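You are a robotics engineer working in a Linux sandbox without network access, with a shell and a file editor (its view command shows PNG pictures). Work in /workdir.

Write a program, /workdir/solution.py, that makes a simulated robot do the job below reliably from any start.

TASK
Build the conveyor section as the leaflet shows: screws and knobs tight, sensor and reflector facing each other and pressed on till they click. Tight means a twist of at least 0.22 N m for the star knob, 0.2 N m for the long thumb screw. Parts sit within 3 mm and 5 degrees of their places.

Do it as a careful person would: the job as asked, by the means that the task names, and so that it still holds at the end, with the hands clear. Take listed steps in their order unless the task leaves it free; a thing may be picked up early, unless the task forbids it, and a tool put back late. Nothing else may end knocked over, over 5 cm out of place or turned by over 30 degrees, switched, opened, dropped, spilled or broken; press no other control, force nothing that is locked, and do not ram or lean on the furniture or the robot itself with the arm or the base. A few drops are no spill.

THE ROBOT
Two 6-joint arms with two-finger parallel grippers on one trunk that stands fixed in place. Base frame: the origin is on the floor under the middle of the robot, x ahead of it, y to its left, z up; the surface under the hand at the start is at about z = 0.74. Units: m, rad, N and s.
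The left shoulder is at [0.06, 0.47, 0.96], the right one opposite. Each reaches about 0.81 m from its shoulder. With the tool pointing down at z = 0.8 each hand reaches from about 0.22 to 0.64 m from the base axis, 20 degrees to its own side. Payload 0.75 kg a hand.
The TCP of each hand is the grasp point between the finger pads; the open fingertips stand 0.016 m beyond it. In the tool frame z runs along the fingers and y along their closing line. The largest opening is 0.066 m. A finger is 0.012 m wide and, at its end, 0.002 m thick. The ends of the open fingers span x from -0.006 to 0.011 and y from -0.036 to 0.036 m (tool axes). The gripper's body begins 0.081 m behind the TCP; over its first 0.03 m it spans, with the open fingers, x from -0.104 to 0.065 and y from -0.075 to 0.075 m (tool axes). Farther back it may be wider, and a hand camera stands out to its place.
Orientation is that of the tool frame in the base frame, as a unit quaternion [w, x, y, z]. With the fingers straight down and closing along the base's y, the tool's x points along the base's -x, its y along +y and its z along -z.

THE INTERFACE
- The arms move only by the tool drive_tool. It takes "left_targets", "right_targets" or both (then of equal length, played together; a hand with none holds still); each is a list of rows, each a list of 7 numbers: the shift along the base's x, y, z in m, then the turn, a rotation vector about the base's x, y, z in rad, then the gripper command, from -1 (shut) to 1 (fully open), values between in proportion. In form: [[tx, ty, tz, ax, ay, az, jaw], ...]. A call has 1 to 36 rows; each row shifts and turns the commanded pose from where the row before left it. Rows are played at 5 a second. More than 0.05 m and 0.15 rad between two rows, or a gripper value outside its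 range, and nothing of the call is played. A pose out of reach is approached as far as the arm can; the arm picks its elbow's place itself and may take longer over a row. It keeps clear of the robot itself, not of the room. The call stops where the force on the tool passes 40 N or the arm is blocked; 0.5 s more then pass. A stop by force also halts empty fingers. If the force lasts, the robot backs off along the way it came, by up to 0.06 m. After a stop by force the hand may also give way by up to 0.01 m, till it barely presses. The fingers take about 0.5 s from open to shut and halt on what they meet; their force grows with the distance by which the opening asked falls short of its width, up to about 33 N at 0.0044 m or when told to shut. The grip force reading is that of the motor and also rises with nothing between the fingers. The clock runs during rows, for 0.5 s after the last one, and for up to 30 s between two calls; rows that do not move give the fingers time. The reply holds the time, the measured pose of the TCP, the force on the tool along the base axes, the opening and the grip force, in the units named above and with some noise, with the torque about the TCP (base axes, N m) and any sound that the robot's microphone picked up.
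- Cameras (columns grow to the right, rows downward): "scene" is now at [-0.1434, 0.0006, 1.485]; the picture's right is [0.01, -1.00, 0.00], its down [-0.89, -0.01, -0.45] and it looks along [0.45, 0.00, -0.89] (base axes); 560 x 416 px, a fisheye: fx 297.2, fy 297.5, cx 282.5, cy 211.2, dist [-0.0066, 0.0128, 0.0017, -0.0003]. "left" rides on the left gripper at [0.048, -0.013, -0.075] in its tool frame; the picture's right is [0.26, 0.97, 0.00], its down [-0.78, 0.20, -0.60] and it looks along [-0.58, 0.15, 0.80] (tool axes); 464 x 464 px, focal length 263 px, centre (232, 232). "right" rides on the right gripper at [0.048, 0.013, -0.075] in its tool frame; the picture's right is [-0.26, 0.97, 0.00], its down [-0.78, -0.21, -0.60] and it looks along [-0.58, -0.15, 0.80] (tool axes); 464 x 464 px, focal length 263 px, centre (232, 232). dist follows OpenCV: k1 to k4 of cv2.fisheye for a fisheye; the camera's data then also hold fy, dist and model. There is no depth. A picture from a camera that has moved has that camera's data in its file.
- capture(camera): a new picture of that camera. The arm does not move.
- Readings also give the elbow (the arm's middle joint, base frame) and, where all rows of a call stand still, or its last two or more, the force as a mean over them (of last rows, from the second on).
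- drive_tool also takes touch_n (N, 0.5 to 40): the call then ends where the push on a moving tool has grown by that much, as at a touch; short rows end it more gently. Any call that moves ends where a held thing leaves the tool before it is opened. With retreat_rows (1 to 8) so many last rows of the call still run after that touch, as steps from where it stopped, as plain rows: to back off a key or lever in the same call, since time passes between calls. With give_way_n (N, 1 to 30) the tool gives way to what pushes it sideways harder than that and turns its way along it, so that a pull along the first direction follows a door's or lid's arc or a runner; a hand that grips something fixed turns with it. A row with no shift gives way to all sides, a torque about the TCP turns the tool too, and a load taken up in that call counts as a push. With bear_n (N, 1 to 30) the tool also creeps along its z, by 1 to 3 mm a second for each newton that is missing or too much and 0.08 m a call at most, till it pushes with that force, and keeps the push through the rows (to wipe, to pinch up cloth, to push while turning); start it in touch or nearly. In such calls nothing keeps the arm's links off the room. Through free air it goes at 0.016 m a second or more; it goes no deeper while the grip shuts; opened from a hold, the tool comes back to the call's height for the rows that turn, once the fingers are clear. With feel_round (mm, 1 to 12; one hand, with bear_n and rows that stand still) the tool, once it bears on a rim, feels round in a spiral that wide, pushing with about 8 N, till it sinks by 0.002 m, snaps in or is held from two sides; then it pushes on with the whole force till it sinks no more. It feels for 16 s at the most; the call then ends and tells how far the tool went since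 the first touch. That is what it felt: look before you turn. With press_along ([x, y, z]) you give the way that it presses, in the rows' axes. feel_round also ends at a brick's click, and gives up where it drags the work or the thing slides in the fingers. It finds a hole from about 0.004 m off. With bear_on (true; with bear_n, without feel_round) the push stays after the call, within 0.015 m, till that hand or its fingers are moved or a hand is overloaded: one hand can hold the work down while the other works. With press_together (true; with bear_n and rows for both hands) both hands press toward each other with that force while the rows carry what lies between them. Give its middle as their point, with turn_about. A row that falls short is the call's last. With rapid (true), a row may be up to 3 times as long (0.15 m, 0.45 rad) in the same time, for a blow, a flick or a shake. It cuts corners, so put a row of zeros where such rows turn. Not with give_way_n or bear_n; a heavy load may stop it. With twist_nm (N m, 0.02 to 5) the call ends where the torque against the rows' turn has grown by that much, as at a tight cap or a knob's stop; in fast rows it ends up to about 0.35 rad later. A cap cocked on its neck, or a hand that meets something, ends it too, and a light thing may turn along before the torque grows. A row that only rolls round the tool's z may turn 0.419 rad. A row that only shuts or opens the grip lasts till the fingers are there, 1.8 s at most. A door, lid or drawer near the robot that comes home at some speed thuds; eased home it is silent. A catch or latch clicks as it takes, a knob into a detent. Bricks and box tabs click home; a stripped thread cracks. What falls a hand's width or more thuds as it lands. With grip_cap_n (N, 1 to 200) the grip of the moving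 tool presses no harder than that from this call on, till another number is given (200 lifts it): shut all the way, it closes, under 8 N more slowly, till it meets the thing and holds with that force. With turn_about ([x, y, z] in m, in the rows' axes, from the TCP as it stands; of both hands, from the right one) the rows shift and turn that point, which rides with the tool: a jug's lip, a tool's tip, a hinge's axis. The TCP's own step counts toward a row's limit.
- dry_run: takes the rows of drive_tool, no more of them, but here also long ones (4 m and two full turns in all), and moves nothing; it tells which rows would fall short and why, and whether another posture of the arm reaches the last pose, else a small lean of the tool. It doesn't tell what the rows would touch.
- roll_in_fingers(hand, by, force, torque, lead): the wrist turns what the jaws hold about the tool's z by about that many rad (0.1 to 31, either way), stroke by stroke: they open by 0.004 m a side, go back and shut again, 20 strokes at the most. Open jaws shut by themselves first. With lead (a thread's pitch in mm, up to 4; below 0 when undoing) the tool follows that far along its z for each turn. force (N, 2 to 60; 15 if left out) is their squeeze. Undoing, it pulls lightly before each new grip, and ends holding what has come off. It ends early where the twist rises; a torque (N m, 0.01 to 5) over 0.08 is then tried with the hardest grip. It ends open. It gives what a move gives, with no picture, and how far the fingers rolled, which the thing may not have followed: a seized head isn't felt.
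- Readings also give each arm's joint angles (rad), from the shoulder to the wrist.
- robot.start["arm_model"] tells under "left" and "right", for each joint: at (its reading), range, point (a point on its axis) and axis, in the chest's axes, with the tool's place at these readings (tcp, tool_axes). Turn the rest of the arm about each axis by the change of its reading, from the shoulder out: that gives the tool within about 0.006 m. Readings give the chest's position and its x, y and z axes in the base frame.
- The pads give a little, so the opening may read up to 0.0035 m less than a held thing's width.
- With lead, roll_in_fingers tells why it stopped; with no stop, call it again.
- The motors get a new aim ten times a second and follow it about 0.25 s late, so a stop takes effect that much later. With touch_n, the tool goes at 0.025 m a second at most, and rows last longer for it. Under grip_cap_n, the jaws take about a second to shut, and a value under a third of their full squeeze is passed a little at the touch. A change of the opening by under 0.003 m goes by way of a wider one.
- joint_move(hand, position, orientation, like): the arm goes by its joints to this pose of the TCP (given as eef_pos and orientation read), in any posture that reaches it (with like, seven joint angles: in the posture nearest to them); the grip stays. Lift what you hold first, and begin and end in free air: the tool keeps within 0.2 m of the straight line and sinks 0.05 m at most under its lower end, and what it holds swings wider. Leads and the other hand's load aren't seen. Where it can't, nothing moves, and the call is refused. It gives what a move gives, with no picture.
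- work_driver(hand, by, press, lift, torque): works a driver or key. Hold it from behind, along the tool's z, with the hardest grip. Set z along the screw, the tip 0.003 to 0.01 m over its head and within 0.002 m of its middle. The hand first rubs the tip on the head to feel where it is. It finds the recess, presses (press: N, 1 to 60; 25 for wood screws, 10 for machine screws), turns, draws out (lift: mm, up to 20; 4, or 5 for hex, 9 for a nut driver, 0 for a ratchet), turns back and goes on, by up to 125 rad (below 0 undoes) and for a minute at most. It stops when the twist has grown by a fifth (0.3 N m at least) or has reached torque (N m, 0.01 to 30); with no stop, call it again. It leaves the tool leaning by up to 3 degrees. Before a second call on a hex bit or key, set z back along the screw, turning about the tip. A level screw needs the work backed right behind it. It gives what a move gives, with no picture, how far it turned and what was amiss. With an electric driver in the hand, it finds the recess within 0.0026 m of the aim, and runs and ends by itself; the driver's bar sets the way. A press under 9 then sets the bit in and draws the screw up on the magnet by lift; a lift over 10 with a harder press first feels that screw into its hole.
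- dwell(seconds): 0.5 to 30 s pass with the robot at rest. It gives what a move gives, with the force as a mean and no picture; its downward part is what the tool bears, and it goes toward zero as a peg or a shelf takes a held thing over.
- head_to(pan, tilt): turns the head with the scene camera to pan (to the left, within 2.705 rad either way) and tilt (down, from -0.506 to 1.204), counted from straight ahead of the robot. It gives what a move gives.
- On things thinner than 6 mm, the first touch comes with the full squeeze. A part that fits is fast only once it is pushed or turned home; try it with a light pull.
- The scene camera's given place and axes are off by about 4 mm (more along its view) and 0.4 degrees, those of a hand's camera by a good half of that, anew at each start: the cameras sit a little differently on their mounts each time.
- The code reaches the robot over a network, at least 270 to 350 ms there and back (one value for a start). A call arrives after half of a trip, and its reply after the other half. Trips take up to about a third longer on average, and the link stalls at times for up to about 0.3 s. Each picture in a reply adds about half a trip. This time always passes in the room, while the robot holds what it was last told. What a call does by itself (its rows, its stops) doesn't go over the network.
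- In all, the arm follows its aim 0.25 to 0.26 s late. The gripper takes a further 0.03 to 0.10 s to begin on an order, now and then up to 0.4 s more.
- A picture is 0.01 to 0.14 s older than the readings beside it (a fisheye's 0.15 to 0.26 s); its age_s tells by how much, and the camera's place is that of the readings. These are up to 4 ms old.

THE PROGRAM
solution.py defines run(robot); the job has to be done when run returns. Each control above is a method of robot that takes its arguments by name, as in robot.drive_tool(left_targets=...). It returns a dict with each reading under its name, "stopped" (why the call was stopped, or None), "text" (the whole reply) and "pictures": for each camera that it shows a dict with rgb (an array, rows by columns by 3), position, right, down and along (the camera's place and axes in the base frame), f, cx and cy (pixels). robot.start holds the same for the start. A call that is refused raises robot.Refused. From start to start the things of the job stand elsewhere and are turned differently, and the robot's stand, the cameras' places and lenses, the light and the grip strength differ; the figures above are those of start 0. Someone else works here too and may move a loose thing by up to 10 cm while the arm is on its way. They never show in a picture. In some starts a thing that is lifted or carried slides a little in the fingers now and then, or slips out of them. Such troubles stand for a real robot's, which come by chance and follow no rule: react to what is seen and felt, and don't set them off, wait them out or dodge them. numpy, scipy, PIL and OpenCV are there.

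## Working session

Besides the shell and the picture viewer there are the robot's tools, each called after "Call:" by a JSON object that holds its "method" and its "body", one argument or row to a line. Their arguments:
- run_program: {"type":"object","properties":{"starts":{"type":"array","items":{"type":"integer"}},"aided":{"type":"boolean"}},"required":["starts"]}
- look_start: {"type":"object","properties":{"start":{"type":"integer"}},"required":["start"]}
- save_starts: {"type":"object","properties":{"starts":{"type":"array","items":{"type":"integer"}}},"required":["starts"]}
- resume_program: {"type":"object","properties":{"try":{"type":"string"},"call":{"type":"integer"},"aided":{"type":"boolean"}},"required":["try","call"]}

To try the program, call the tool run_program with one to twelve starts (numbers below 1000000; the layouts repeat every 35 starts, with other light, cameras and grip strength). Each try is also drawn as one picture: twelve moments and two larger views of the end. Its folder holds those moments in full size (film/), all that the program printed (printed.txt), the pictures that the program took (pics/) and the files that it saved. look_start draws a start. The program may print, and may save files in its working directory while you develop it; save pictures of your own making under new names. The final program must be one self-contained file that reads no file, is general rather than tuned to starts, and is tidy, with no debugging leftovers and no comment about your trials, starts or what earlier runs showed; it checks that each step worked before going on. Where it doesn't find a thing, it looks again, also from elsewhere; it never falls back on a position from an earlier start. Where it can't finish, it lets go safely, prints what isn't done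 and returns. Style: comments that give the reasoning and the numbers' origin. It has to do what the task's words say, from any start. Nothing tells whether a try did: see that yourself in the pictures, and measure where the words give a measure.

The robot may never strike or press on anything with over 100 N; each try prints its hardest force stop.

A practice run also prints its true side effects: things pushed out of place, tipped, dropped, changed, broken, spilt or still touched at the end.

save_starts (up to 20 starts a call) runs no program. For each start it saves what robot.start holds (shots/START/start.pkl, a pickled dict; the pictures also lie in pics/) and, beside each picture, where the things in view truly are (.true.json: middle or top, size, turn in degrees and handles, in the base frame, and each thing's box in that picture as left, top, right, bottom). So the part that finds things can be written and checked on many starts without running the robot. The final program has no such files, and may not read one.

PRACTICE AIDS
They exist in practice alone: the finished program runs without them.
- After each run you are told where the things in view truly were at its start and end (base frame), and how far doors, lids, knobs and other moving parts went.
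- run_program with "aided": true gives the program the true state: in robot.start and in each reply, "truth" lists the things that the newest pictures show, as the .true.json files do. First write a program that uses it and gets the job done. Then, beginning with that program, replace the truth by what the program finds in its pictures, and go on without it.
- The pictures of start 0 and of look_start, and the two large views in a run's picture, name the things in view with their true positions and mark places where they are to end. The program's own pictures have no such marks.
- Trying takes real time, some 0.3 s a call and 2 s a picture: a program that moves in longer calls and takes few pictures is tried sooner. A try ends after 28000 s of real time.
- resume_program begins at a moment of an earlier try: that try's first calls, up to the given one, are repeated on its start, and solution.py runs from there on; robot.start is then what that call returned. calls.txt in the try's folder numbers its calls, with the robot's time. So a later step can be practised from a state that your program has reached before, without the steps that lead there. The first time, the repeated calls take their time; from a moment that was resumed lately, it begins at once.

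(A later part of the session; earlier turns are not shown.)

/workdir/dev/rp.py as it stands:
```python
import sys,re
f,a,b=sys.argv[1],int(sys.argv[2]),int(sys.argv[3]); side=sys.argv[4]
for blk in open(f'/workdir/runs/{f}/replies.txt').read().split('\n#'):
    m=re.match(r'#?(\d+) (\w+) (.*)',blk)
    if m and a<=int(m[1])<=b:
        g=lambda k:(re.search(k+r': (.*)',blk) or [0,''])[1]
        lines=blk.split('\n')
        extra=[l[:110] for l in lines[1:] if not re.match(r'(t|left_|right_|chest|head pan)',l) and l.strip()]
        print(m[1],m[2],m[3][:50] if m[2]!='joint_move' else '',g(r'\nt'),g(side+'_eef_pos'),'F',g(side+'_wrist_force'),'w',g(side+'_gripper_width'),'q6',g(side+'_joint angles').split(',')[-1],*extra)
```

```bash
cd /workdir; cat runs/033_start1039/printed.txt | cut -c1-200; grep -n "TROUBLE\|== check" runs/033_start1039/log.txt | cut -c1-160; tail -30 runs/033_start1043/log.txt | cut -c1-200
```

```text
While fitting the roller 6: the grip on the roller closed to 0 mm.
While fitting the roller 6: the roller is no longer where it was.
While fitting the roller 6: the roller slipped out of the fingers.
While fitting the roller 6: neither hand can bring the roller to its place.
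While fitting the roller 6: neither hand can bring the roller to its place.
While fitting the roller 6: neither hand can bring the roller to its place.
Not done: roller 6, end stop, far thumb screw, near thumb screw, far rail, near rail, far star knob, near star knob, reflector, light sensor.
1:== checkpoint 0 finding the parts t=0
73:== checkpoint 51 bringing the frame near t=161
119:== checkpoint 113 fitting the roller 1 t=292
138:== checkpoint 140 fitting the roller 2 t=333
157:== checkpoint 166 fitting the roller 3 t=373
176:== checkpoint 192 fitting the roller 4 t=412
195:== checkpoint 218 fitting the roller 5 t=452
214:== checkpoint 244 fitting the roller 6 t=492
219:TROUBLE fitting the roller 6 the grip on the roller closed to 0 mm
220:== checkpoint 263 fitting the roller 6 t=530
225:TROUBLE fitting the roller 6 the roller is no longer where it was
226:== checkpoint 272 fitting the roller 6 t=545
231:TROUBLE fitting the roller 6 the roller slipped out of the fingers
241:== checkpoint 301 fitting the roller 6 t=595
243:TROUBLE fitting the roller 6 neither hand can bring the roller to its place
244:== checkpoint 307 fitting the roller 6 t=639
246:TROUBLE fitting the roller 6 neither hand can bring the roller to its place
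247:== checkpoint 313 fitting the roller 6 t=657
249:TROUBLE fitting the roller 6 neither hand can bring the roller to its place
== checkpoint 406 tightening the far thumb screw t=802
 814.9 p126 frame left score 0.60 n 346 [-0.1  0.2 -0.2 -0.1 -0.1  0. ]
 814.9 p127 seated thumb screw left score 0.55 n 92 [-0.4  0.5  0.   1.6  1.5 -0.2]
   straddle [-0.6 -0.2  0.7] lean [0. 0. 0.] False
 825.5 stroke 0 w 24.5 turned 5.69 0.02 [ 0.8  0.7 -1.5] [ 1.9 -2.1  6.7] None 
   straddle [ 0.5 -0.4 -1. ] lean [0. 0. 0.] True
 838.2 stroke 1 w 24.5 turned 5.69 0.02 [ 0.9  1.  -1.4] [ 0.4 -1.5  6.5] None 
   straddle [-0.   0.  -0.7] lean [0. 0. 0.] True
 852.0 stroke 2 w 24.9 turned 5.69 0.01 [ 0.4  0.3 -1.6] [-4.4  4.5  2.8] None 
   straddle [-0.2 -0.9 -0.1] lean [0. 0. 0.] True
 867.0 stroke 3 w 24.9 turned 5.69 0.01 [ 1.1  0.8 -1.3] [0.8 0.4 5.3] None 
   straddle [ 0.5 -0.1  0.3] lean [0. 0. 0.] True
 879.8 stroke 4 w 25.0 turned 5.69 0.03 [ 0.5  0.6 -1.1] [ 0.  -0.4  5.1] None 
   straddle [0.9 0.7 0.5] lean [0. 0. 0.] True
 900.0 stroke 5 w 25.1 turned 4.25 0.02 [ 0.6  2.3 -1.1] [-0.6  1.4  7.3] None 
   straddle [ 0.3  0.4 -0.1] lean [0. 0. 0.] True
 917.3 stroke 6 w 25.1 turned 4.25 0.06 [ 0.3  2.6 -1.1] [-1.7  2.6  5.7] None 
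   straddle [ 0.5 -0.7  0.6] lean [0. 0. 0.] True
 929.3 stroke 7 w 24.8 turned 0.99 -0.25 [-2.4 -0.7 -0.4] [-2.9  3.7 -2.5] stopped in row 9 (left hand): the torque 
     bear 0.014 0.24 [-0.1 -0.1]
     bear 0.047 0.27 [-0.3 -0.1]
     bear 0.085 0.05 [-0.7 -0.1]
     bear 0.122 0.10 [-1.1 -0.4]
     bear 0.162 0.07 [-1.7 -0.8]
     bear 0.185 0.16 [-2.1 -1. ]
     bear 0.223 0.12 [-2.4 -1.1]
     bear 0.260 0.17 [-2.7 -1.3]
 947.0 p128 frame left score 0.63 n 346 [-0.  -0.2 -0.3 -0.1 -0.1  0.1]
 947.0 p129 seated thumb screw left score 0.58 n 91 [-0.4  0.5  0.2 -0.1  0.4 -0. ]
   straddle [-0.3 -0.7 -1. ] lean [0. 0. 0.] False
```

```bash
cd /workdir; sed -n 89,350p runs/033_start1033/log.txt | grep -v "lead \|merit" | cut -c1-170
```

```text
== checkpoint 68 bringing the frame near t=197
pull 9.0 left [-0.02 -0.08  0.05] [0.53 0.14] to [0.41 0.2 ] -91 (np.float64(3.0), np.float64(-0.012057760748620083)) ['guide rail', 'guide rail']
 215.9 p26 guide rail left score 0.91 n 273 [ 0.2 -0.3  0.2 -0.1  0.  -0.1]
shift guide rail [0.41 0.59 0.74] 0 left 0.03 1
 231.1 p27 guide rail left score 0.92 n 183 [-0.6  0.1  0.3 -0.1  0.1 -0.1]
  grip 21.9 of 22.0 [ 0.3 -0.7  0.3 -0.2 -0.1 -0. ]
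   slid? 0.82 0.83 162 [-0.7  0.1  0.3 -0.4 -0.5  0. ]
 238.1 p28 held guide rail left score 0.82 n 161 [ 0.  -0.5 -0.1 -0.4 -0.2  0. ]
   slid? 0.78 0.81 157 [ 0.3 -0.4 -1.2 -0.4  0.  -0.1]
 244.7 p29 held guide rail left score 0.78 n 160 [ 0.3 -0.2  0.2  0.2 -0.3 -0. ]
  set down [ 0.5  0.4 -1.4  0.1 -0.   0.2]
 258.6 p30 guide rail left score 0.29 n 119 [ 19.8 -13.8  -0.   -0.    0.   -0.3]
 262.0 p31 stock left score 0.00 n 0 None
TROUBLE bringing the frame near the guide rail is no longer where it was
== checkpoint 103 bringing the frame near t=270
pull 7.5 left [-0.02 -0.08  0.05] [0.53 0.14] to [0.41 0.2 ] -91 (np.float64(3.0), np.float64(-0.012057760748620083)) ['guide rail']
 284.0 p32 guide rail left score 0.95 n 273 [-0.1 -0.  -0.1 -0.1 -0.  -0.1]
shift guide rail [0.41 0.63 0.74] 0 left 0.08 1
 297.9 p33 guide rail left score 0.93 n 186 [ 0.   0.1  0.3  0.  -0.1 -0.1]
  grip 21.8 of 22.0 [-0.8  0.  -0.4  0.  -0.1  0.1]
TROUBLE bringing the frame near the guide rail slipped out of the fingers
 316.1 p34 stock left score 0.00 n 0 None
 319.2 p35 stock left score 0.00 n 0 None
 323.9 p36 stock left score 0.00 n 0 None
 330.2 p37 stock left score 0.00 n 0 None
 330.2 p38 hunt guide rail left score 0.83 n 707 [0. 0. 0. 0. 0. 0.]
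== checkpoint 134 bringing the frame near t=330
pull 7.5 left [-0.02 -0.08  0.05] [0.53 0.14] to [0.41 0.2 ] -91 (np.float64(3.0), np.float64(-0.012057760748620083)) ['guide rail']
 373.8 p39 guide rail left score 0.90 n 273 [ 0.4  0.4 -0.6  0.1  0.  -0. ]
shift guide rail [0.41 0.63 0.74] 0 left 0.09 1
 387.8 p40 guide rail left score 0.79 n 183 [ 0.6  1.8  0.5  0.2 -0.2  0. ]
  grip 21.7 of 22.0 [-0.7  0.2 -1.5  0.1  0.  -0.1]
   slid? 0.75 0.85 158 [-2.1 -0.5 -1.  -0.4  0.8 -0.3]
 394.7 p41 held guide rail left score 0.75 n 159 [-0.3  0.   0.2  0.  -0.2  0.2]
TROUBLE bringing the frame near the guide rail slipped out of the fingers
 408.1 p42 stock left score 0.00 n 0 None
== checkpoint 159 bringing the frame near t=408
pull 7.5 left [-0.02 -0.08  0.05] [0.53 0.14] to [0.41 0.2 ] -91 (np.float64(3.0), np.float64(-0.012057760748620083)) ['guide rail']
 422.5 p43 guide rail left score 0.61 n 268 [ 1.6 -0.8 -0.1 -0.  -0.1 -0. ]
shift guide rail [0.48 0.63 0.74] 0 left 1.90 6
 437.2 p44 guide rail left score 0.56 n 177 [ 0.2 -0.9 -0.3 -0.  -0.1 -0. ]
  grip 22.7 of 22.0 [ 0.5 -0.2  0.9 -0.1 -0.1 -0.1]
   slid? 0.22 0.27 162 [-0.6 -0.7 -2.7  0.  -1.9  0.5]
 445.3 p45 held guide rail left score 0.22 n 165 [ 0.   0.1  0.1 -0.2  0.1 -0.1]
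TROUBLE bringing the frame near the guide rail slipped out of the fingers
 458.7 p46 stock left score 0.00 n 0 None
== checkpoint 185 bringing the frame near t=459
pull 7.5 left [-0.02 -0.08  0.05] [0.53 0.14] to [0.41 0.2 ] -91 (np.float64(3.0), np.float64(-0.012057760748620083)) ['guide rail']
 473.2 p47 guide rail left score 0.64 n 273 [ 0.5 -1.  -0.2 -0.  -0.1 -0. ]
shift guide rail [0.42 0.63 0.74] 0 left 1.90 6
 487.3 p48 guide rail left score 0.53 n 173 [ 0.  -0.5 -0.2 -0.1 -0.1 -0.1]
  grip 23.9 of 22.0 [-0.2 -0.4  0.4 -0.2 -0.  -0. ]
   slid? 0.25 0.49 149 [10.5 -1.6 -4.8 -0.   0.1 -0.1]
 494.1 p49 held guide rail left score 0.49 n 149 [-0.7 10.8  4.3  0.1 -0.   0.1]
   slid? 0.50 0.52 145 [ 2.3 -0.  -0.3 -0.2  0.   0. ]
 500.1 p50 held guide rail left score 0.50 n 147 [-0.1 -0.   0.1  0.1  0.1  0. ]
  set down [ 2.2  1.1  2.9  0.4 -0.5  0.1]
 515.8 p51 frame left score 0.70 n 307 [ 0.4 -1.  -0.2 -0.1  0.3  0. ]
  pulled None [-1.6  7.5 -0.3  1.3  0.1 -0.8] [ 23.8 -11.5   5.8]
 537.9 p52 frame left score 0.74 n 741 [-0.3 -0.5  0.4 -0.2  0.2 -1.1]
  frame [0.41 0.2 ] -91.9 (np.float64(3.0), np.float64(-0.01923269394425109))
== checkpoint 223 fitting the roller 1 t=538
```

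```bash
cd /workdir; sed -n 604,712p runs/033_start1033/log.txt | cut -c1-150
```

```text
== checkpoint 646 fitting the far rail t=1315
1320.0 p154 guide rail left score 0.89 n 273 [ 1.4  2.1 -0.6 -0.   0.   0.3]
plan guide rail left 0.08 0 34
1324.5 p155 guide rail left score 0.86 n 183 [-0.3 -0.6 -0.2 -0.1  0.3 -0. ]
  grip 21.5 of 22.0 [-0.3  0.3 -0.5  0.1  0.1  0. ]
   slid? 0.80 0.82 156 [ 0.4 -0.3 -0.7 -0.5  0.1 -0.2]
1332.6 p156 held guide rail left score 0.80 n 157 [-0.  -0.2  0.1  0.3 -0.1  0.1]
   slid? 0.84 0.86 158 [ 0.4 -0.4 -1.  -0.4  0.2 -0.2]
1338.4 p157 held guide rail left score 0.84 n 157 [-0.3 -0.   0.3 -0.  -0.1  0.2]
1338.4 p158 frame left score 0.93 n 33 [-0.1  0.3 -0.  -0.   0.   0. ]
  align [  1.2  -0.  -39.   -0.1  -0.4  -0. ] lean 0
   slid? 0.84 0.86 157 [ 0.6 -0.6 -1.3 -0.3  0.3 -0.3]
1341.6 p159 held guide rail left score 0.84 n 158 [-0.3 -0.1  0.2 -0.1 -0.1  0.1]
1341.6 p160 frame left score 0.91 n 32 [-0.3  0.2  0.1 -0.   0.   0. ]
  align [  1.3  -0.6 -38.1  -0.1  -0.1   0.1] lean 0
   peck 0 [0. 0.] [ 0.5  0.1 27.6  0.1  0.1 -0. ]
  down [-0.5 -0.3 -0.2  0.1  0.2 -0.1] [-0.2  1.2  6.7]
1354.0 p161 frame left score 0.79 n 115 [-0.4  0.2  0.  -0.  -0.   0.1]
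1354.0 p162 seated guide rail left score 0.89 n 141 [ 0.5  0.4  0.3 -0.  -0.3 -0.2]
== checkpoint 669 fitting the near rail t=1354
1363.9 p163 guide rail left score 0.65 n 273 [12.   3.2 -0.7 -0.   0.   0.4]
plan guide rail left 0.06 0 34
1368.5 p164 guide rail left score 0.63 n 181 [-1.4 -0.4 -0.1  0.3  0.1 -0.1]
  grip 21.4 of 22.0 [-0.4  0.3 -0.   0.1 -0.2  0. ]
   slid? 0.60 0.62 161 [-2.4 -0.3 -0.2 -0.6  0.4 -0.1]
1377.7 p165 held guide rail left score 0.60 n 156 [ 0.2 -0.3  0.   0.3  0.   0.1]
   slid? 0.55 0.56 156 [-0.2 -0.3 -0.2 -0.4  0.  -0.1]
1384.0 p166 held guide rail left score 0.55 n 156 [-0.4 -0.   0.  -0.  -0.2  0.1]
1384.0 p167 frame left score 0.83 n 69 [-0.4 -0.2  0.2 -0.  -0.1  0.1]
  align [ -0.7  -1.6 -41.8  -0.1  -0.3   0. ] lean 0
   slid? 0.59 0.60 157 [-0.3 -0.4 -0.5 -0.5  0.2 -0.2]
1387.3 p168 held guide rail left score 0.59 n 156 [-0.4 -0.1  0.1  0.  -0.3  0.1]
1387.3 p169 frame left score 0.88 n 24 [-0.1 -0.3  0.   0.   0.  -0. ]
  align [  1.6  -0.5 -39.1  -0.1  -0.2   0.2] lean 0
   peck 0 [0. 0.] [ 0.9 -0.5 31.6 -0.  -0.1 -0.1]
   peck 1 [-0.5   0.25] [-0.6  1.  31.7  0.1  0.  -0.1]
   peck 2 [-0.5 -0.5] [-0.9 -1.3 31.7  0.1 -0.   0.2]
   peck 3 [-0.25  0.  ] [-0.2  0.3 31.7 -0.  -0.1 -0.2]
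   peck 4 [1.   0.75] [ 0.2  0.5 31.5  0.1  0.1 -0. ]
   peck 5 [-1.5  0. ] [-1.6 -0.3 31.8 -0.  -0.   0.1]
   peck 6 [1.25 1.  ] [ 0.9  2.2 31.5  0.1  0.  -0.1]
   peck 7 [ 0.25 -1.25] [-0.6 -1.3 31.7  0.1  0.1  0. ]
   peck 8 [1.5 0.5] [ 0.7 -0.  31.5  0.1  0.  -0.2]
   peck 9 [ 0.75 -1.5 ] [ 1.  -0.5 31.7  0.1  0.2  0.3]
   slid? 0.39 0.56 161 [-2.7 -0.6 -0.7 -0.  -1.5 -0.1]
1416.6 p170 held guide rail left score 0.56 n 161 [-0.6 -2.7  0.7 -1.5  0.   0.1]
1416.6 p171 frame left score 0.90 n 39 [-0.1 -0.2 -0.  -0.   0.  -0. ]
  align [  0.6   1.9 -41.3   1.4  -0.5   0. ] lean 1
   slid? 0.58 0.58 158 [ 0.1 -0.1 -0.1 -0.   0.  -0. ]
1418.9 p172 held guide rail left score 0.58 n 159 [-0.  0.  0.  0. -0.  0.]
1418.9 p173 frame left score 0.91 n 57 [-0.  -0.3 -0.  -0.  -0.  -0. ]
  align [ -0.3  -0.6 -39.5   0.2  -0.2  -0. ] lean 1
   peck 0 [0. 0.] [ 0.8 -0.7 32.3 -0.1 -0.3 -0.1]
   peck 1 [-0.5  0.5] [-0.8  0.5 32.3  0.1 -0.  -0.1]
   peck 2 [0.75 1.  ] [ 1.   0.4 32.2  0.1 -0.  -0.2]
   peck 3 [-0.75 -1.  ] [-1.8 -1.5 32.2  0.2  0.1  0. ]
   peck 4 [-0.5 -1. ] [-0.8 -0.6 32.2  0.1  0.  -0.1]
   peck 5 [0.   1.75] [-0.5  1.3 32.2 -0.1 -0.1 -0.2]
   peck 6 [ 0. -2.] [-1.9 -2.8 32.2  0.1 -0.   0. ]
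   peck 7 [ 0.25 -2.  ] [ 1.  -0.8 32.2  0.1  0.1  0.2]
   peck 8 [1. 2.] [ 0.6  2.8 32.   0.1  0.1 -0. ]
   peck 9 [ 0. -2.] [-0.7 -2.3 32.2  0.1  0.1  0.2]
   peck 10 [-2.25  0.5 ] [-2.4 -0.3 32.2  0.   0.   0. ]
   peck 11 [1.75 1.5 ] [ 1.4  2.3 32.   0.1  0.1  0. ]
   peck 12 [2.25 0.5 ] [ 2.3  1.5 32.   0.2  0.2  0.1]
   peck 13 [ 2.5  -0.25] [ 3.5  0.6 32.2  0.1  0.1  0. ]
   peck 14 [-2.   1.5] [-3.3  0.6 32.2  0.1  0.1  0.2]
   peck 15 [ 1.   -2.25] [ 1.9 -1.  32.4 -0.1 -0.  -0.1]
   slid? 0.43 0.60 161 [-0.   0.3  0.2 -0.5 -1.7  0.1]
1461.8 p174 held guide rail left score 0.60 n 161 [ 0.3 -0.  -0.2 -1.7 -0.5 -0.1]
1461.8 p175 frame left score 0.78 n 99 [-0.1 -0.  -0.  -0.  -0.1  0. ]
  align [ -0.8   0.2 -40.4   1.7   0.5   0.2] lean 3
   slid? 0.61 0.61 158 [ 0.6  0.  -0.2 -0.3 -0.   0. ]
1464.9 p176 held guide rail left score 0.61 n 161 [ 0.   0.1  0.  -0.  -0.2 -0. ]
1464.9 p177 frame left score 0.81 n 27 [-0.1 -0.1 -0.  -0.   0.  -0. ]
  align [  1.5   0.5 -38.5  -0.3   0.1   0.1] lean 3
   peck 0 [0. 0.] [ 0.8 -0.7 31.9 -0.2 -0.1  0.1]
   peck 1 [-0.75  0.5 ] [-0.5  0.1 32.  -0.2 -0.2 -0. ]
   peck 2 [1.   1.25] [ 0.9  2.1 31.7 -0.1  0.  -0.1]
   peck 3 [-1.  -1.5] [-1.8 -2.5 32.2 -0.   0.1 -0.1]
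   peck 4 [1.75 0.5 ] [ 2.5  0.6 31.8 -0.   0.1 -0.1]
   peck 5 [-1.25  1.5 ] [-2.5  0.9 31.9 -0.1  0.1 -0.1]
   peck 6 [-0.75  1.75] [ 0.2  3.3 31.7 -0.2 -0.1  0.1]
   peck 7 [-0.25 -1.75] [-1.9 -2.5 32.  -0.1 -0.  -0.3]
   peck 8 [-1.    1.75] [ 0.4  2.4 31.5 -0.1  0.   0.2]
   peck 9 [ 0. -2.] [-1.  -2.7 32.1  0.   0.2  0.2]
   peck 10 [-1.   1.5] [-0.6  2.3 32.  -0.   0.2  0. ]
   peck 11 [-1.75 -0.75] [-2.3 -1.  32.  -0.   0.2  0. ]
   peck 12 [ 0.75 -2.25] [-0.2 -2.5 32.2 -0.1  0.   0. ]
   peck 13 [ 2.  -1.5] [ 3.  -1.9 31.8 -0.2  0.   0.2]
   peck 14 [1.   0.75] [ 0.5  1.3 31.9 -0.1  0.1 -0.1]
   peck 15 [ 1.5 -2. ] [ 0.8 -2.1 31.9 -0.   0.2  0.1]
   peck 16 [ 2.   -0.75] [ 1.6 -0.5 31.6 -0.1  0.2 -0. ]
   peck 17 [-0.75 -1.  ] [-2.7 -1.6 32.1 -0.1  0.2 -0.1]
   peck 18 [-0.75 -1.  ] [ 0.1 -0.7 32.  -0.2  0.2  0.2]
   peck 19 [-1.25  1.25] [-0.9  1.4 31.8 -0.3  0.2  0.2]
   peck 20 [2.5  2.25] [ 2.9  2.2 31.7 -0.2  0.2  0.1]
   peck 21 [-2.25  2.5 ] [-3.4  1.9 32.  -0.3  0.2  0.1]
   peck 22 [-2.    2.75] [-1.2  3.5 31.8 -0.3  0.2  0.4]
   peck 23 [ 1.75 -3.25] [ 0.9 -3.9 31.9 -0.1  0.2  0.1]
TROUBLE fitting the near rail the guide rail would not go into its place
   tug 7.3 [ 0.1  0.9 -4.8]
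   slid? 0.46 0.62 159 [ 2.7  0.1  0.  -0.3 -2.   0.1]
1538.2 p178 held guide rail left score 0.62 n 159 [-2.7  0.1 -0.   0.3 -2.  -0.1]
  set down [ 1.2 -0.6 10.3  1.  -5.3 -0.1]
== checkpoint 771 fitting the near rail t=1547
1550.9 p179 guide rail left score 0.66 n 273 [ 2.6  1.  -0.2 -0.1  0.  -0.2]
plan guide rail left 0.06 0 34
1555.6 p180 guide rail left score 0.66 n 184 [ 0.  -0.4 -0.2  0.1  0.1 -0.1]
```

```bash
cd /workdir; cat dev/mont.py; D=runs/033_start1033/v; python3 dev/mont.py 4 0.5 0 $D/030.jpg $D/032.jpg $D/038.jpg $D/041.jpg $D/043.jpg $D/047.jpg $D/163.jpg $D/166.jpg
```

```text
import sys,cv2,numpy as np,os
# usage: mont.py cols scale rot files...
cols=int(sys.argv[1]); sc=float(sys.argv[2]); rot=int(sys.argv[3]); fs=sys.argv[4:]
ims=[]
for f in fs:
    im=cv2.imread(f)
    if rot: im=im[::-1,::-1].copy()
    im=cv2.resize(im,None,fx=sc,fy=sc,interpolation=cv2.INTER_CUBIC if sc>1 else cv2.INTER_AREA)
    cv2.putText(im,os.path.basename(f)[:-4],(3,14),0,0.5,(0,255,255),1)
    ims.append(im)
H=max(i.shape[0] for i in ims); W=max(i.shape[1] for i in ims)
ims=[cv2.copyMakeBorder(i,0,H-i.shape[0],0,W-i.shape[1],0) for i in ims]
while len(ims)%cols: ims.append(np.zeros_like(ims[0]))
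cv2.imwrite('/workdir/dev/m.png',np.vstack([np.hstack(ims[i:i+cols]) for i in range(0,len(ims),cols)]))
```

View /workdir/dev/m.png

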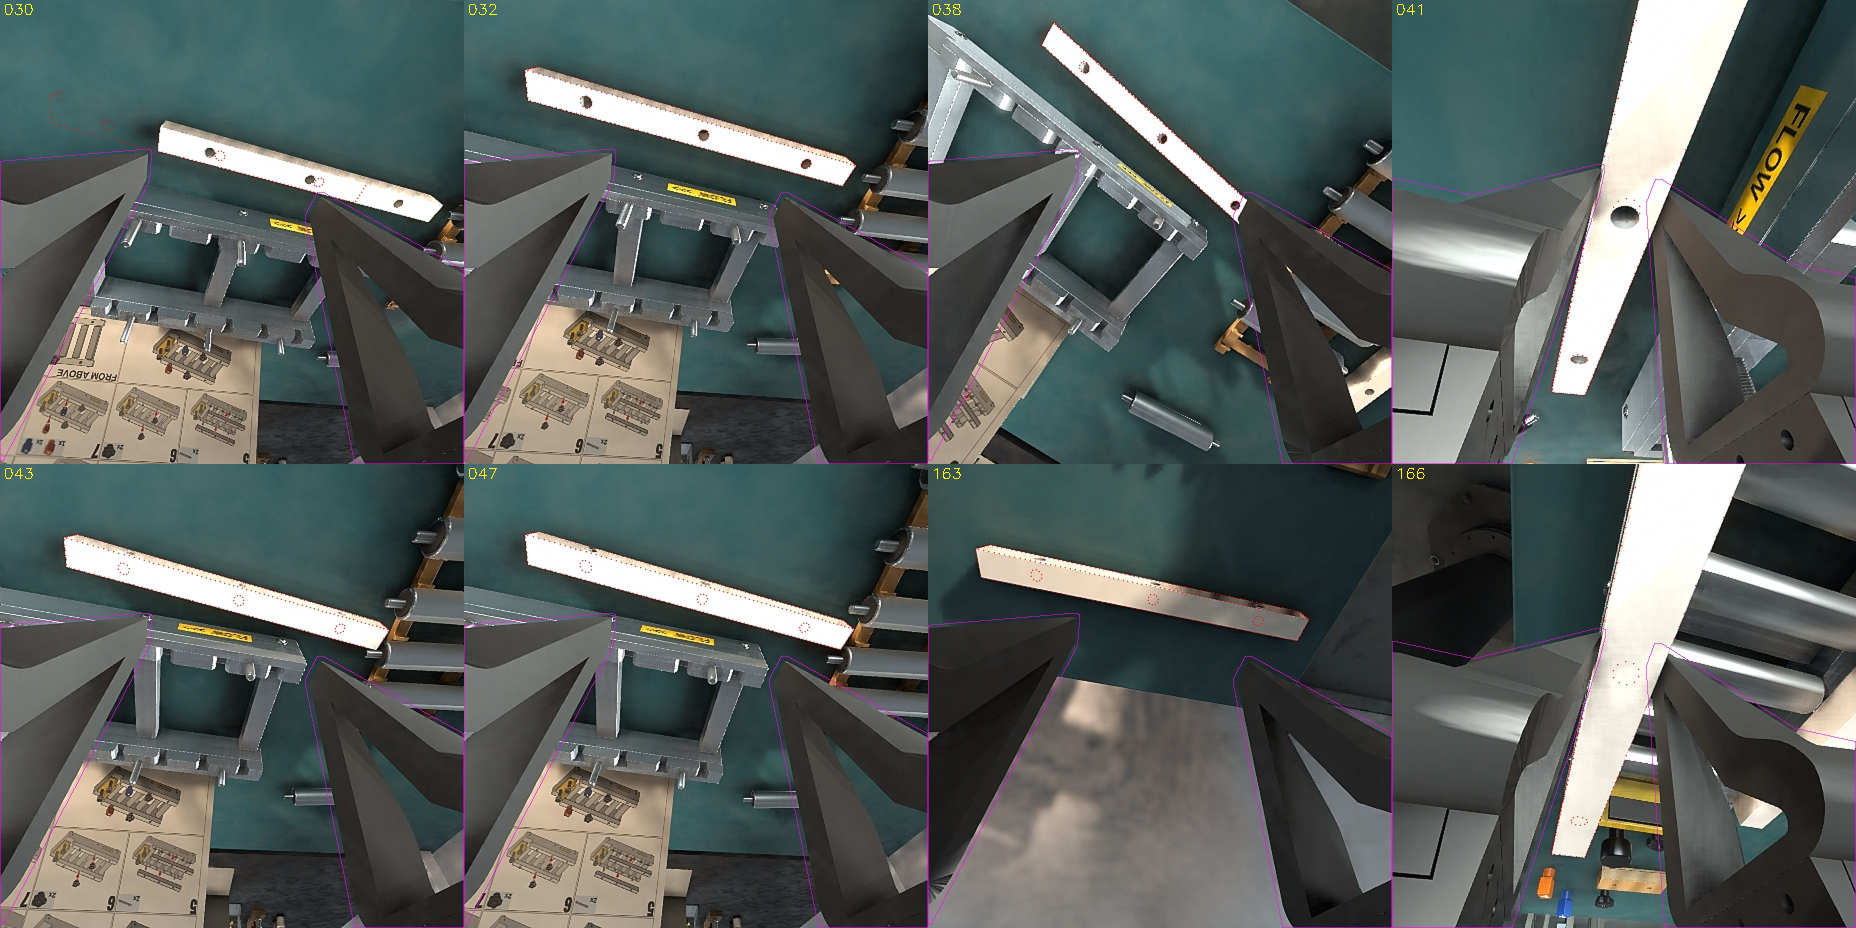

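```bash
cd /workdir; python3 dev/rp.py runs/033_start1033 110 200 left | cut -c1-210 | head -90
```

```text
Traceback (most recent call last):
  File "/workdir/dev/rp.py", line 3, in <module>
    for blk in open(f'/workdir/runs/{f}/replies.txt').read().split('\n#'):
               ~~~~^^^^^^^^^^^^^^^^^^^^^^^^^^^^^^^^^^
FileNotFoundError: [Errno 2] No such file or directory: '/workdir/runs/runs/033_start1033/replies.txt'
```

```bash
cd /workdir; grep -h "slipped" runs/03[23]_*/printed.txt | sort | uniq -c; for d in runs/03[23]_*; do echo $d $(grep -c slipped $d/printed.txt); done | awk '$2>0'
```

```text
      8 While bringing the frame near: the guide rail slipped out of the fingers.
      1 While fitting the near star knob: the star knob slipped out of the fingers.
      1 While fitting the roller 2: the roller slipped out of the fingers.
      2 While fitting the roller 6: the roller slipped out of the fingers.
runs/032_start1018 1
runs/032_start1028 2
runs/033_start1033 3
runs/033_start1036 1
runs/033_start1037 1
runs/033_start1039 1
runs/033_start1042 1
runs/033_start1043 2
```

```bash
cd /workdir; python3 dev/rp.py 033_start1033 116 200 left | cut -c1-230 | head -90
```

```text
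116 drive_tool {'left_targets': 1} 299.9 [0.3973, 0.2264, 0.7891] F [-0.4, 1.2, 1.7] w 0.0339 q6  -1.138] left joints allow a turn about the tool's z of: [1.92, -4.189]
117 drive_tool {'left_targets': 1} 300.9 [0.3962, 0.2258, 0.789] F [-0.8, 1.9, -0.5] w 0.0339 q6  -1.129] left joints allow a turn about the tool's z of: [1.92, -4.189]
118 drive_tool {'left_targets': 5} 302.8 [0.3955, 0.2256, 0.7653] F [0.2, -0.6, 2.5] w 0.0339 q6  -1.129] left joints allow a turn about the tool's z of: [1.92, -4.189]
119 drive_tool {'left_targets': 1} 304.1 [0.3955, 0.2258, 0.7651] F [-0.7, 0.0, 3.2] w 0.0218 q6  -1.129] left joints allow a turn about the tool's z of: [1.92, -4.189]
120 drive_tool {'left_targets': 5} 305.9 [0.396, 0.2256, 0.7844] F [0.5, 0.6, -3.0] w 0.0 q6  -1.129] left joints allow a turn about the tool's z of: [1.92, -4.189]
122 joint_move  307.5 [0.3959, 0.226, 0.7847] F [0.1, 0.0, 0.0] w 0.0 q6  -1.129] stopped (left hand): the held thing left the tool; the commanded pose is now the measured one
123 joint_move  308.6 [0.3956, 0.2262, 0.7848] F [-1.7, 1.9, -0.3] w 0.0 q6  -1.127]
124 drive_tool {'left_targets': 1} 309.9 [0.3967, 0.2254, 0.785] F [1.8, -0.2, -0.5] w 0.0343 q6  -1.127] left joints allow a turn about the tool's z of: [1.92, -4.189]
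125 drive_tool {'left_targets': 6} 311.9 [0.3969, 0.2254, 0.8251] F [0.0, 0.0, -3.1] w 0.0343 q6  -1.127] left joints allow a turn about the tool's z of: [1.92, -4.189]
126 joint_move  313.0 [0.3978, 0.2249, 0.8254] F [1.4, -0.3, -0.1] w 0.0343 q6  -1.127]
127 drive_tool {'left_targets': 11} 316.1 [0.3459, 0.2359, 1.0262] F [1.1, 0.2, -2.5] w 0.066 q6  -0.01] left joints allow a turn about the tool's z of: [2.967, -2.967]
129 drive_tool {'left_targets': 2} 319.2 [0.3614, 0.2338, 0.9762] F [0.4, -0.4, 1.6] w 0.066 q6  -0.028] left joints allow a turn about the tool's z of: [2.967, -2.967]
131 drive_tool {'left_targets': 9} 323.9 [0.3341, 0.1912, 0.9434] F [-2.6, 3.0, -1.0] w 0.066 q6  -0.485] left joints allow a turn about the tool's z of: [2.443, -3.491]
133 drive_tool {'left_targets': 17} 330.2 [0.4217, 0.2702, 0.953] F [-4.5, 1.7, 0.1] w 0.066 q6  0.421] left joints allow a turn about the tool's z of: [3.491, -2.618]
135 drive_tool {'left_targets': 11} 363.8 [0.3033, 0.5998, 1.0006] F [4.7, 0.8, 0.6] w 0.066 q6  -0.082] left joints allow a turn about the tool's z of: [2.967, -3.142]
136 head_to {'pan': 0.0, 'tilt': 0.85} 365.1 [0.3025, 0.6001, 1.0003] F [4.1, 1.1, 1.7] w 0.066 q6  -0.084]
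137 dwell {'seconds': 0.5} 366.5 [0.3024, 0.6001, 1.0002] F [3.6, 0.3, 0.1] w 0.066 q6  -0.084]
139 drive_tool {'left_targets': 12} 373.8 [0.3845, 0.218, 0.9276] F [-4.4, 3.7, 0.2] w 0.066 q6  0.422] left joints allow a turn about the tool's z of: [3.491, -2.618]
141 drive_tool {'left_targets': 12} 377.9 [0.3026, 0.6009, 1.0033] F [4.0, 1.3, 0.6] w 0.066 q6  -0.087] left joints allow a turn about the tool's z of: [2.967, -3.142]
142 head_to {'pan': 0.0, 'tilt': 0.85} 379.3 [0.3022, 0.601, 1.0033] F [4.5, 1.0, 0.1] w 0.066 q6  -0.087]
143 dwell {'seconds': 0.5} 380.6 [0.3019, 0.601, 1.0033] F [3.9, 1.6, 0.6] w 0.066 q6  -0.087]
145 drive_tool {'left_targets': 26} 387.8 [0.4047, 0.2246, 0.7933] F [1.5, 0.3, 1.3] w 0.0339 q6  -1.196] left joints allow a turn about the tool's z of: [1.745, -4.189]
147 drive_tool {'left_targets': 1} 389.7 [0.4054, 0.2274, 0.7905] F [3.0, -2.7, -1.0] w 0.0339 q6  -1.196] left joints allow a turn about the tool's z of: [1.745, -4.189]
148 drive_tool {'left_targets': 5} 391.6 [0.4052, 0.2275, 0.7655] F [-0.5, -0.6, 2.1] w 0.0339 q6  -1.194] left joints allow a turn about the tool's z of: [1.745, -4.189]
149 drive_tool {'left_targets': 1} 392.9 [0.405, 0.2278, 0.7648] F [-1.1, 1.6, 4.6] w 0.0217 q6  -1.199] left joints allow a turn about the tool's z of: [1.745, -4.189]
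150 drive_tool {'left_targets': 5} 394.7 [0.4038, 0.2288, 0.7817] F [-0.2, 1.0, -4.3] w 0.0217 q6  -1.199] left joints allow a turn about the tool's z of: [1.745, -4.189]
152 drive_tool {'left_targets': 21} 398.7 [0.4556, 0.3618, 0.8646] F [-1.5, -1.7, -2.9] w 0.0 q6  -0.958] left joints allow a turn about the tool's z of: [2.094, -4.014] stopped in row 10 (left hand): the held thing left the tool;
153 joint_move  399.8 [0.4551, 0.3594, 0.865] F [0.3, 0.2, -0.7] w 0.0 q6  -0.96]
154 joint_move  400.9 [0.4555, 0.3594, 0.865] F [0.8, 0.3, -0.3] w 0.0 q6  -0.96]
155 drive_tool {'left_targets': 1} 402.1 [0.4562, 0.3594, 0.865] F [0.8, -1.1, -0.4] w 0.0341 q6  -0.96] left joints allow a turn about the tool's z of: [2.094, -4.014]
156 drive_tool {'left_targets': 6} 404.2 [0.4565, 0.3592, 0.905] F [0.2, -0.5, -3.4] w 0.0341 q6  -0.96] left joints allow a turn about the tool's z of: [2.094, -4.014]
157 joint_move  405.3 [0.4569, 0.3591, 0.9053] F [0.3, 0.0, -0.1] w 0.0341 q6  -0.96]
158 drive_tool {'left_targets': 10} 408.1 [0.406, 0.352, 1.0263] F [0.2, 0.8, -3.5] w 0.0659 q6  -0.007] left joints allow a turn about the tool's z of: [2.967, -2.967]
160 drive_tool {'left_targets': 9} 412.6 [0.3054, 0.6016, 1.0025] F [4.9, 0.8, 0.8] w 0.0659 q6  -0.082] left joints allow a turn about the tool's z of: [2.967, -3.142]
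161 head_to {'pan': 0.0, 'tilt': 0.85} 413.9 [0.3052, 0.6016, 1.0024] F [3.6, 1.5, 1.4] w 0.0659 q6  -0.082]
162 dwell {'seconds': 0.5} 415.2 [0.3051, 0.6015, 1.0023] F [3.6, 0.9, 0.6] w 0.0659 q6  -0.082]
164 drive_tool {'left_targets': 12} 422.5 [0.3998, 0.2492, 0.9276] F [-4.5, 3.0, -1.3] w 0.0659 q6  0.319] left joints allow a turn about the tool's z of: [3.316, -2.618]
166 drive_tool {'left_targets': 12} 426.6 [0.3039, 0.6018, 1.0031] F [4.0, 0.7, 1.1] w 0.0659 q6  -0.082] left joints allow a turn about the tool's z of: [2.967, -3.142]
167 head_to {'pan': 0.0, 'tilt': 0.85} 428.0 [0.3037, 0.6017, 1.003] F [4.2, -0.2, 1.2] w 0.0659 q6  -0.082]
168 dwell {'seconds': 0.5} 429.4 [0.3035, 0.6017, 1.0029] F [3.5, 0.8, 0.1] w 0.0659 q6  -0.082]
170 drive_tool {'left_targets': 28} 437.2 [0.4183, 0.2515, 0.7905] F [0.8, -0.2, 2.4] w 0.034 q6  -0.944] left joints allow a turn about the tool's z of: [2.094, -4.014]
172 drive_tool {'left_targets': 1} 439.1 [0.4195, 0.253, 0.7913] F [-2.7, 1.7, 0.3] w 0.034 q6  -0.937] left joints allow a turn about the tool's z of: [2.094, -4.014]
173 drive_tool {'left_targets': 5} 441.0 [0.4187, 0.2537, 0.7629] F [-0.8, 0.8, 0.8] w 0.034 q6  -0.892] left joints allow a turn about the tool's z of: [2.094, -3.84]
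174 drive_tool {'left_targets': 1} 442.2 [0.4189, 0.2536, 0.7636] F [0.1, -1.5, -3.0] w 0.034 q6  -0.899] left joints allow a turn about the tool's z of: [2.094, -3.84]
175 drive_tool {'left_targets': 1} 443.4 [0.4197, 0.2525, 0.765] F [1.2, -0.3, 0.1] w 0.0227 q6  -0.899] left joints allow a turn about the tool's z of: [2.094, -3.84]
176 drive_tool {'left_targets': 5} 445.3 [0.4186, 0.2534, 0.7828] F [-0.4, -0.5, -5.1] w 0.0227 q6  -0.935] left joints allow a turn about the tool's z of: [2.094, -4.014]
178 drive_tool {'left_targets': 23} 449.1 [0.4371, 0.2799, 0.8728] F [2.7, -2.6, -1.4] w 0.0 q6  -0.986] left joints allow a turn about the tool's z of: [1.92, -4.014] stopped in row 9 (left hand): the held thing left the tool; th
179 joint_move  450.2 [0.4376, 0.2796, 0.8727] F [1.9, -1.1, 0.3] w 0.0 q6  -0.986]
180 joint_move  451.2 [0.4376, 0.2796, 0.8728] F [-0.1, 0.4, -1.0] w 0.0 q6  -0.986]
181 drive_tool {'left_targets': 1} 452.5 [0.438, 0.279, 0.8729] F [2.1, -1.1, -0.7] w 0.0348 q6  -0.986] left joints allow a turn about the tool's z of: [1.92, -4.014]
182 drive_tool {'left_targets': 6} 454.6 [0.4381, 0.2783, 0.9135] F [0.3, -1.4, -2.8] w 0.0348 q6  -1.025] left joints allow a turn about the tool's z of: [1.92, -4.014]
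183 joint_move  455.7 [0.4389, 0.2778, 0.9144] F [2.7, -1.4, -0.7] w 0.0348 q6  -1.025]
184 drive_tool {'left_targets': 11} 458.7 [0.3915, 0.284, 1.0263] F [0.4, -1.1, -2.6] w 0.066 q6  -0.017] left joints allow a turn about the tool's z of: [2.967, -2.967]
186 drive_tool {'left_targets': 11} 463.5 [0.3043, 0.6016, 1.0039] F [4.5, 2.3, 1.1] w 0.066 q6  -0.087] left joints allow a turn about the tool's z of: [2.967, -3.142]
187 head_to {'pan': 0.0, 'tilt': 0.85} 464.8 [0.3041, 0.6017, 1.0036] F [3.3, 1.0, 0.7] w 0.066 q6  -0.087]
188 dwell {'seconds': 0.5} 466.2 [0.304, 0.6017, 1.0035] F [3.9, 1.2, 0.7] w 0.066 q6  -0.087]
190 drive_tool {'left_targets': 12} 473.2 [0.3976, 0.2483, 0.9265] F [-4.3, 2.7, -0.6] w 0.066 q6  0.34] left joints allow a turn about the tool's z of: [3.316, -2.618]
192 drive_tool {'left_targets': 12} 477.3 [0.3055, 0.6021, 1.0014] F [3.9, 1.6, 1.1] w 0.066 q6  -0.084] left joints allow a turn about the tool's z of: [2.967, -3.142]
193 head_to {'pan': 0.0, 'tilt': 0.85} 478.7 [0.3053, 0.6021, 1.0013] F [4.4, 1.3, 0.3] w 0.066 q6  -0.084]
194 dwell {'seconds': 0.5} 480.1 [0.3051, 0.6021, 1.0012] F [3.9, 2.5, 0.1] w 0.066 q6  -0.084]
196 drive_tool {'left_targets': 25} 487.3 [0.4165, 0.2533, 0.7921] F [0.5, -0.7, 1.6] w 0.034 q6  -1.098] left joints allow a turn about the tool's z of: [1.92, -4.014]
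198 drive_tool {'left_targets': 1} 489.1 [0.4158, 0.2535, 0.7911] F [2.1, -0.5, -0.4] w 0.034 q6  -1.086] left joints allow a turn about the tool's z of: [1.92, -4.014]
199 drive_tool {'left_targets': 5} 491.0 [0.4154, 0.2533, 0.7652] F [1.7, 0.4, 2.3] w 0.034 q6  -1.063] left joints allow a turn about the tool's z of: [1.92, -4.014]
200 drive_tool {'left_targets': 1} 492.3 [0.4156, 0.2533, 0.7654] F [-0.7, -0.8, 8.5] w 0.0239 q6  -1.066] left joints allow a turn about the tool's z of: [1.92, -4.014]
```

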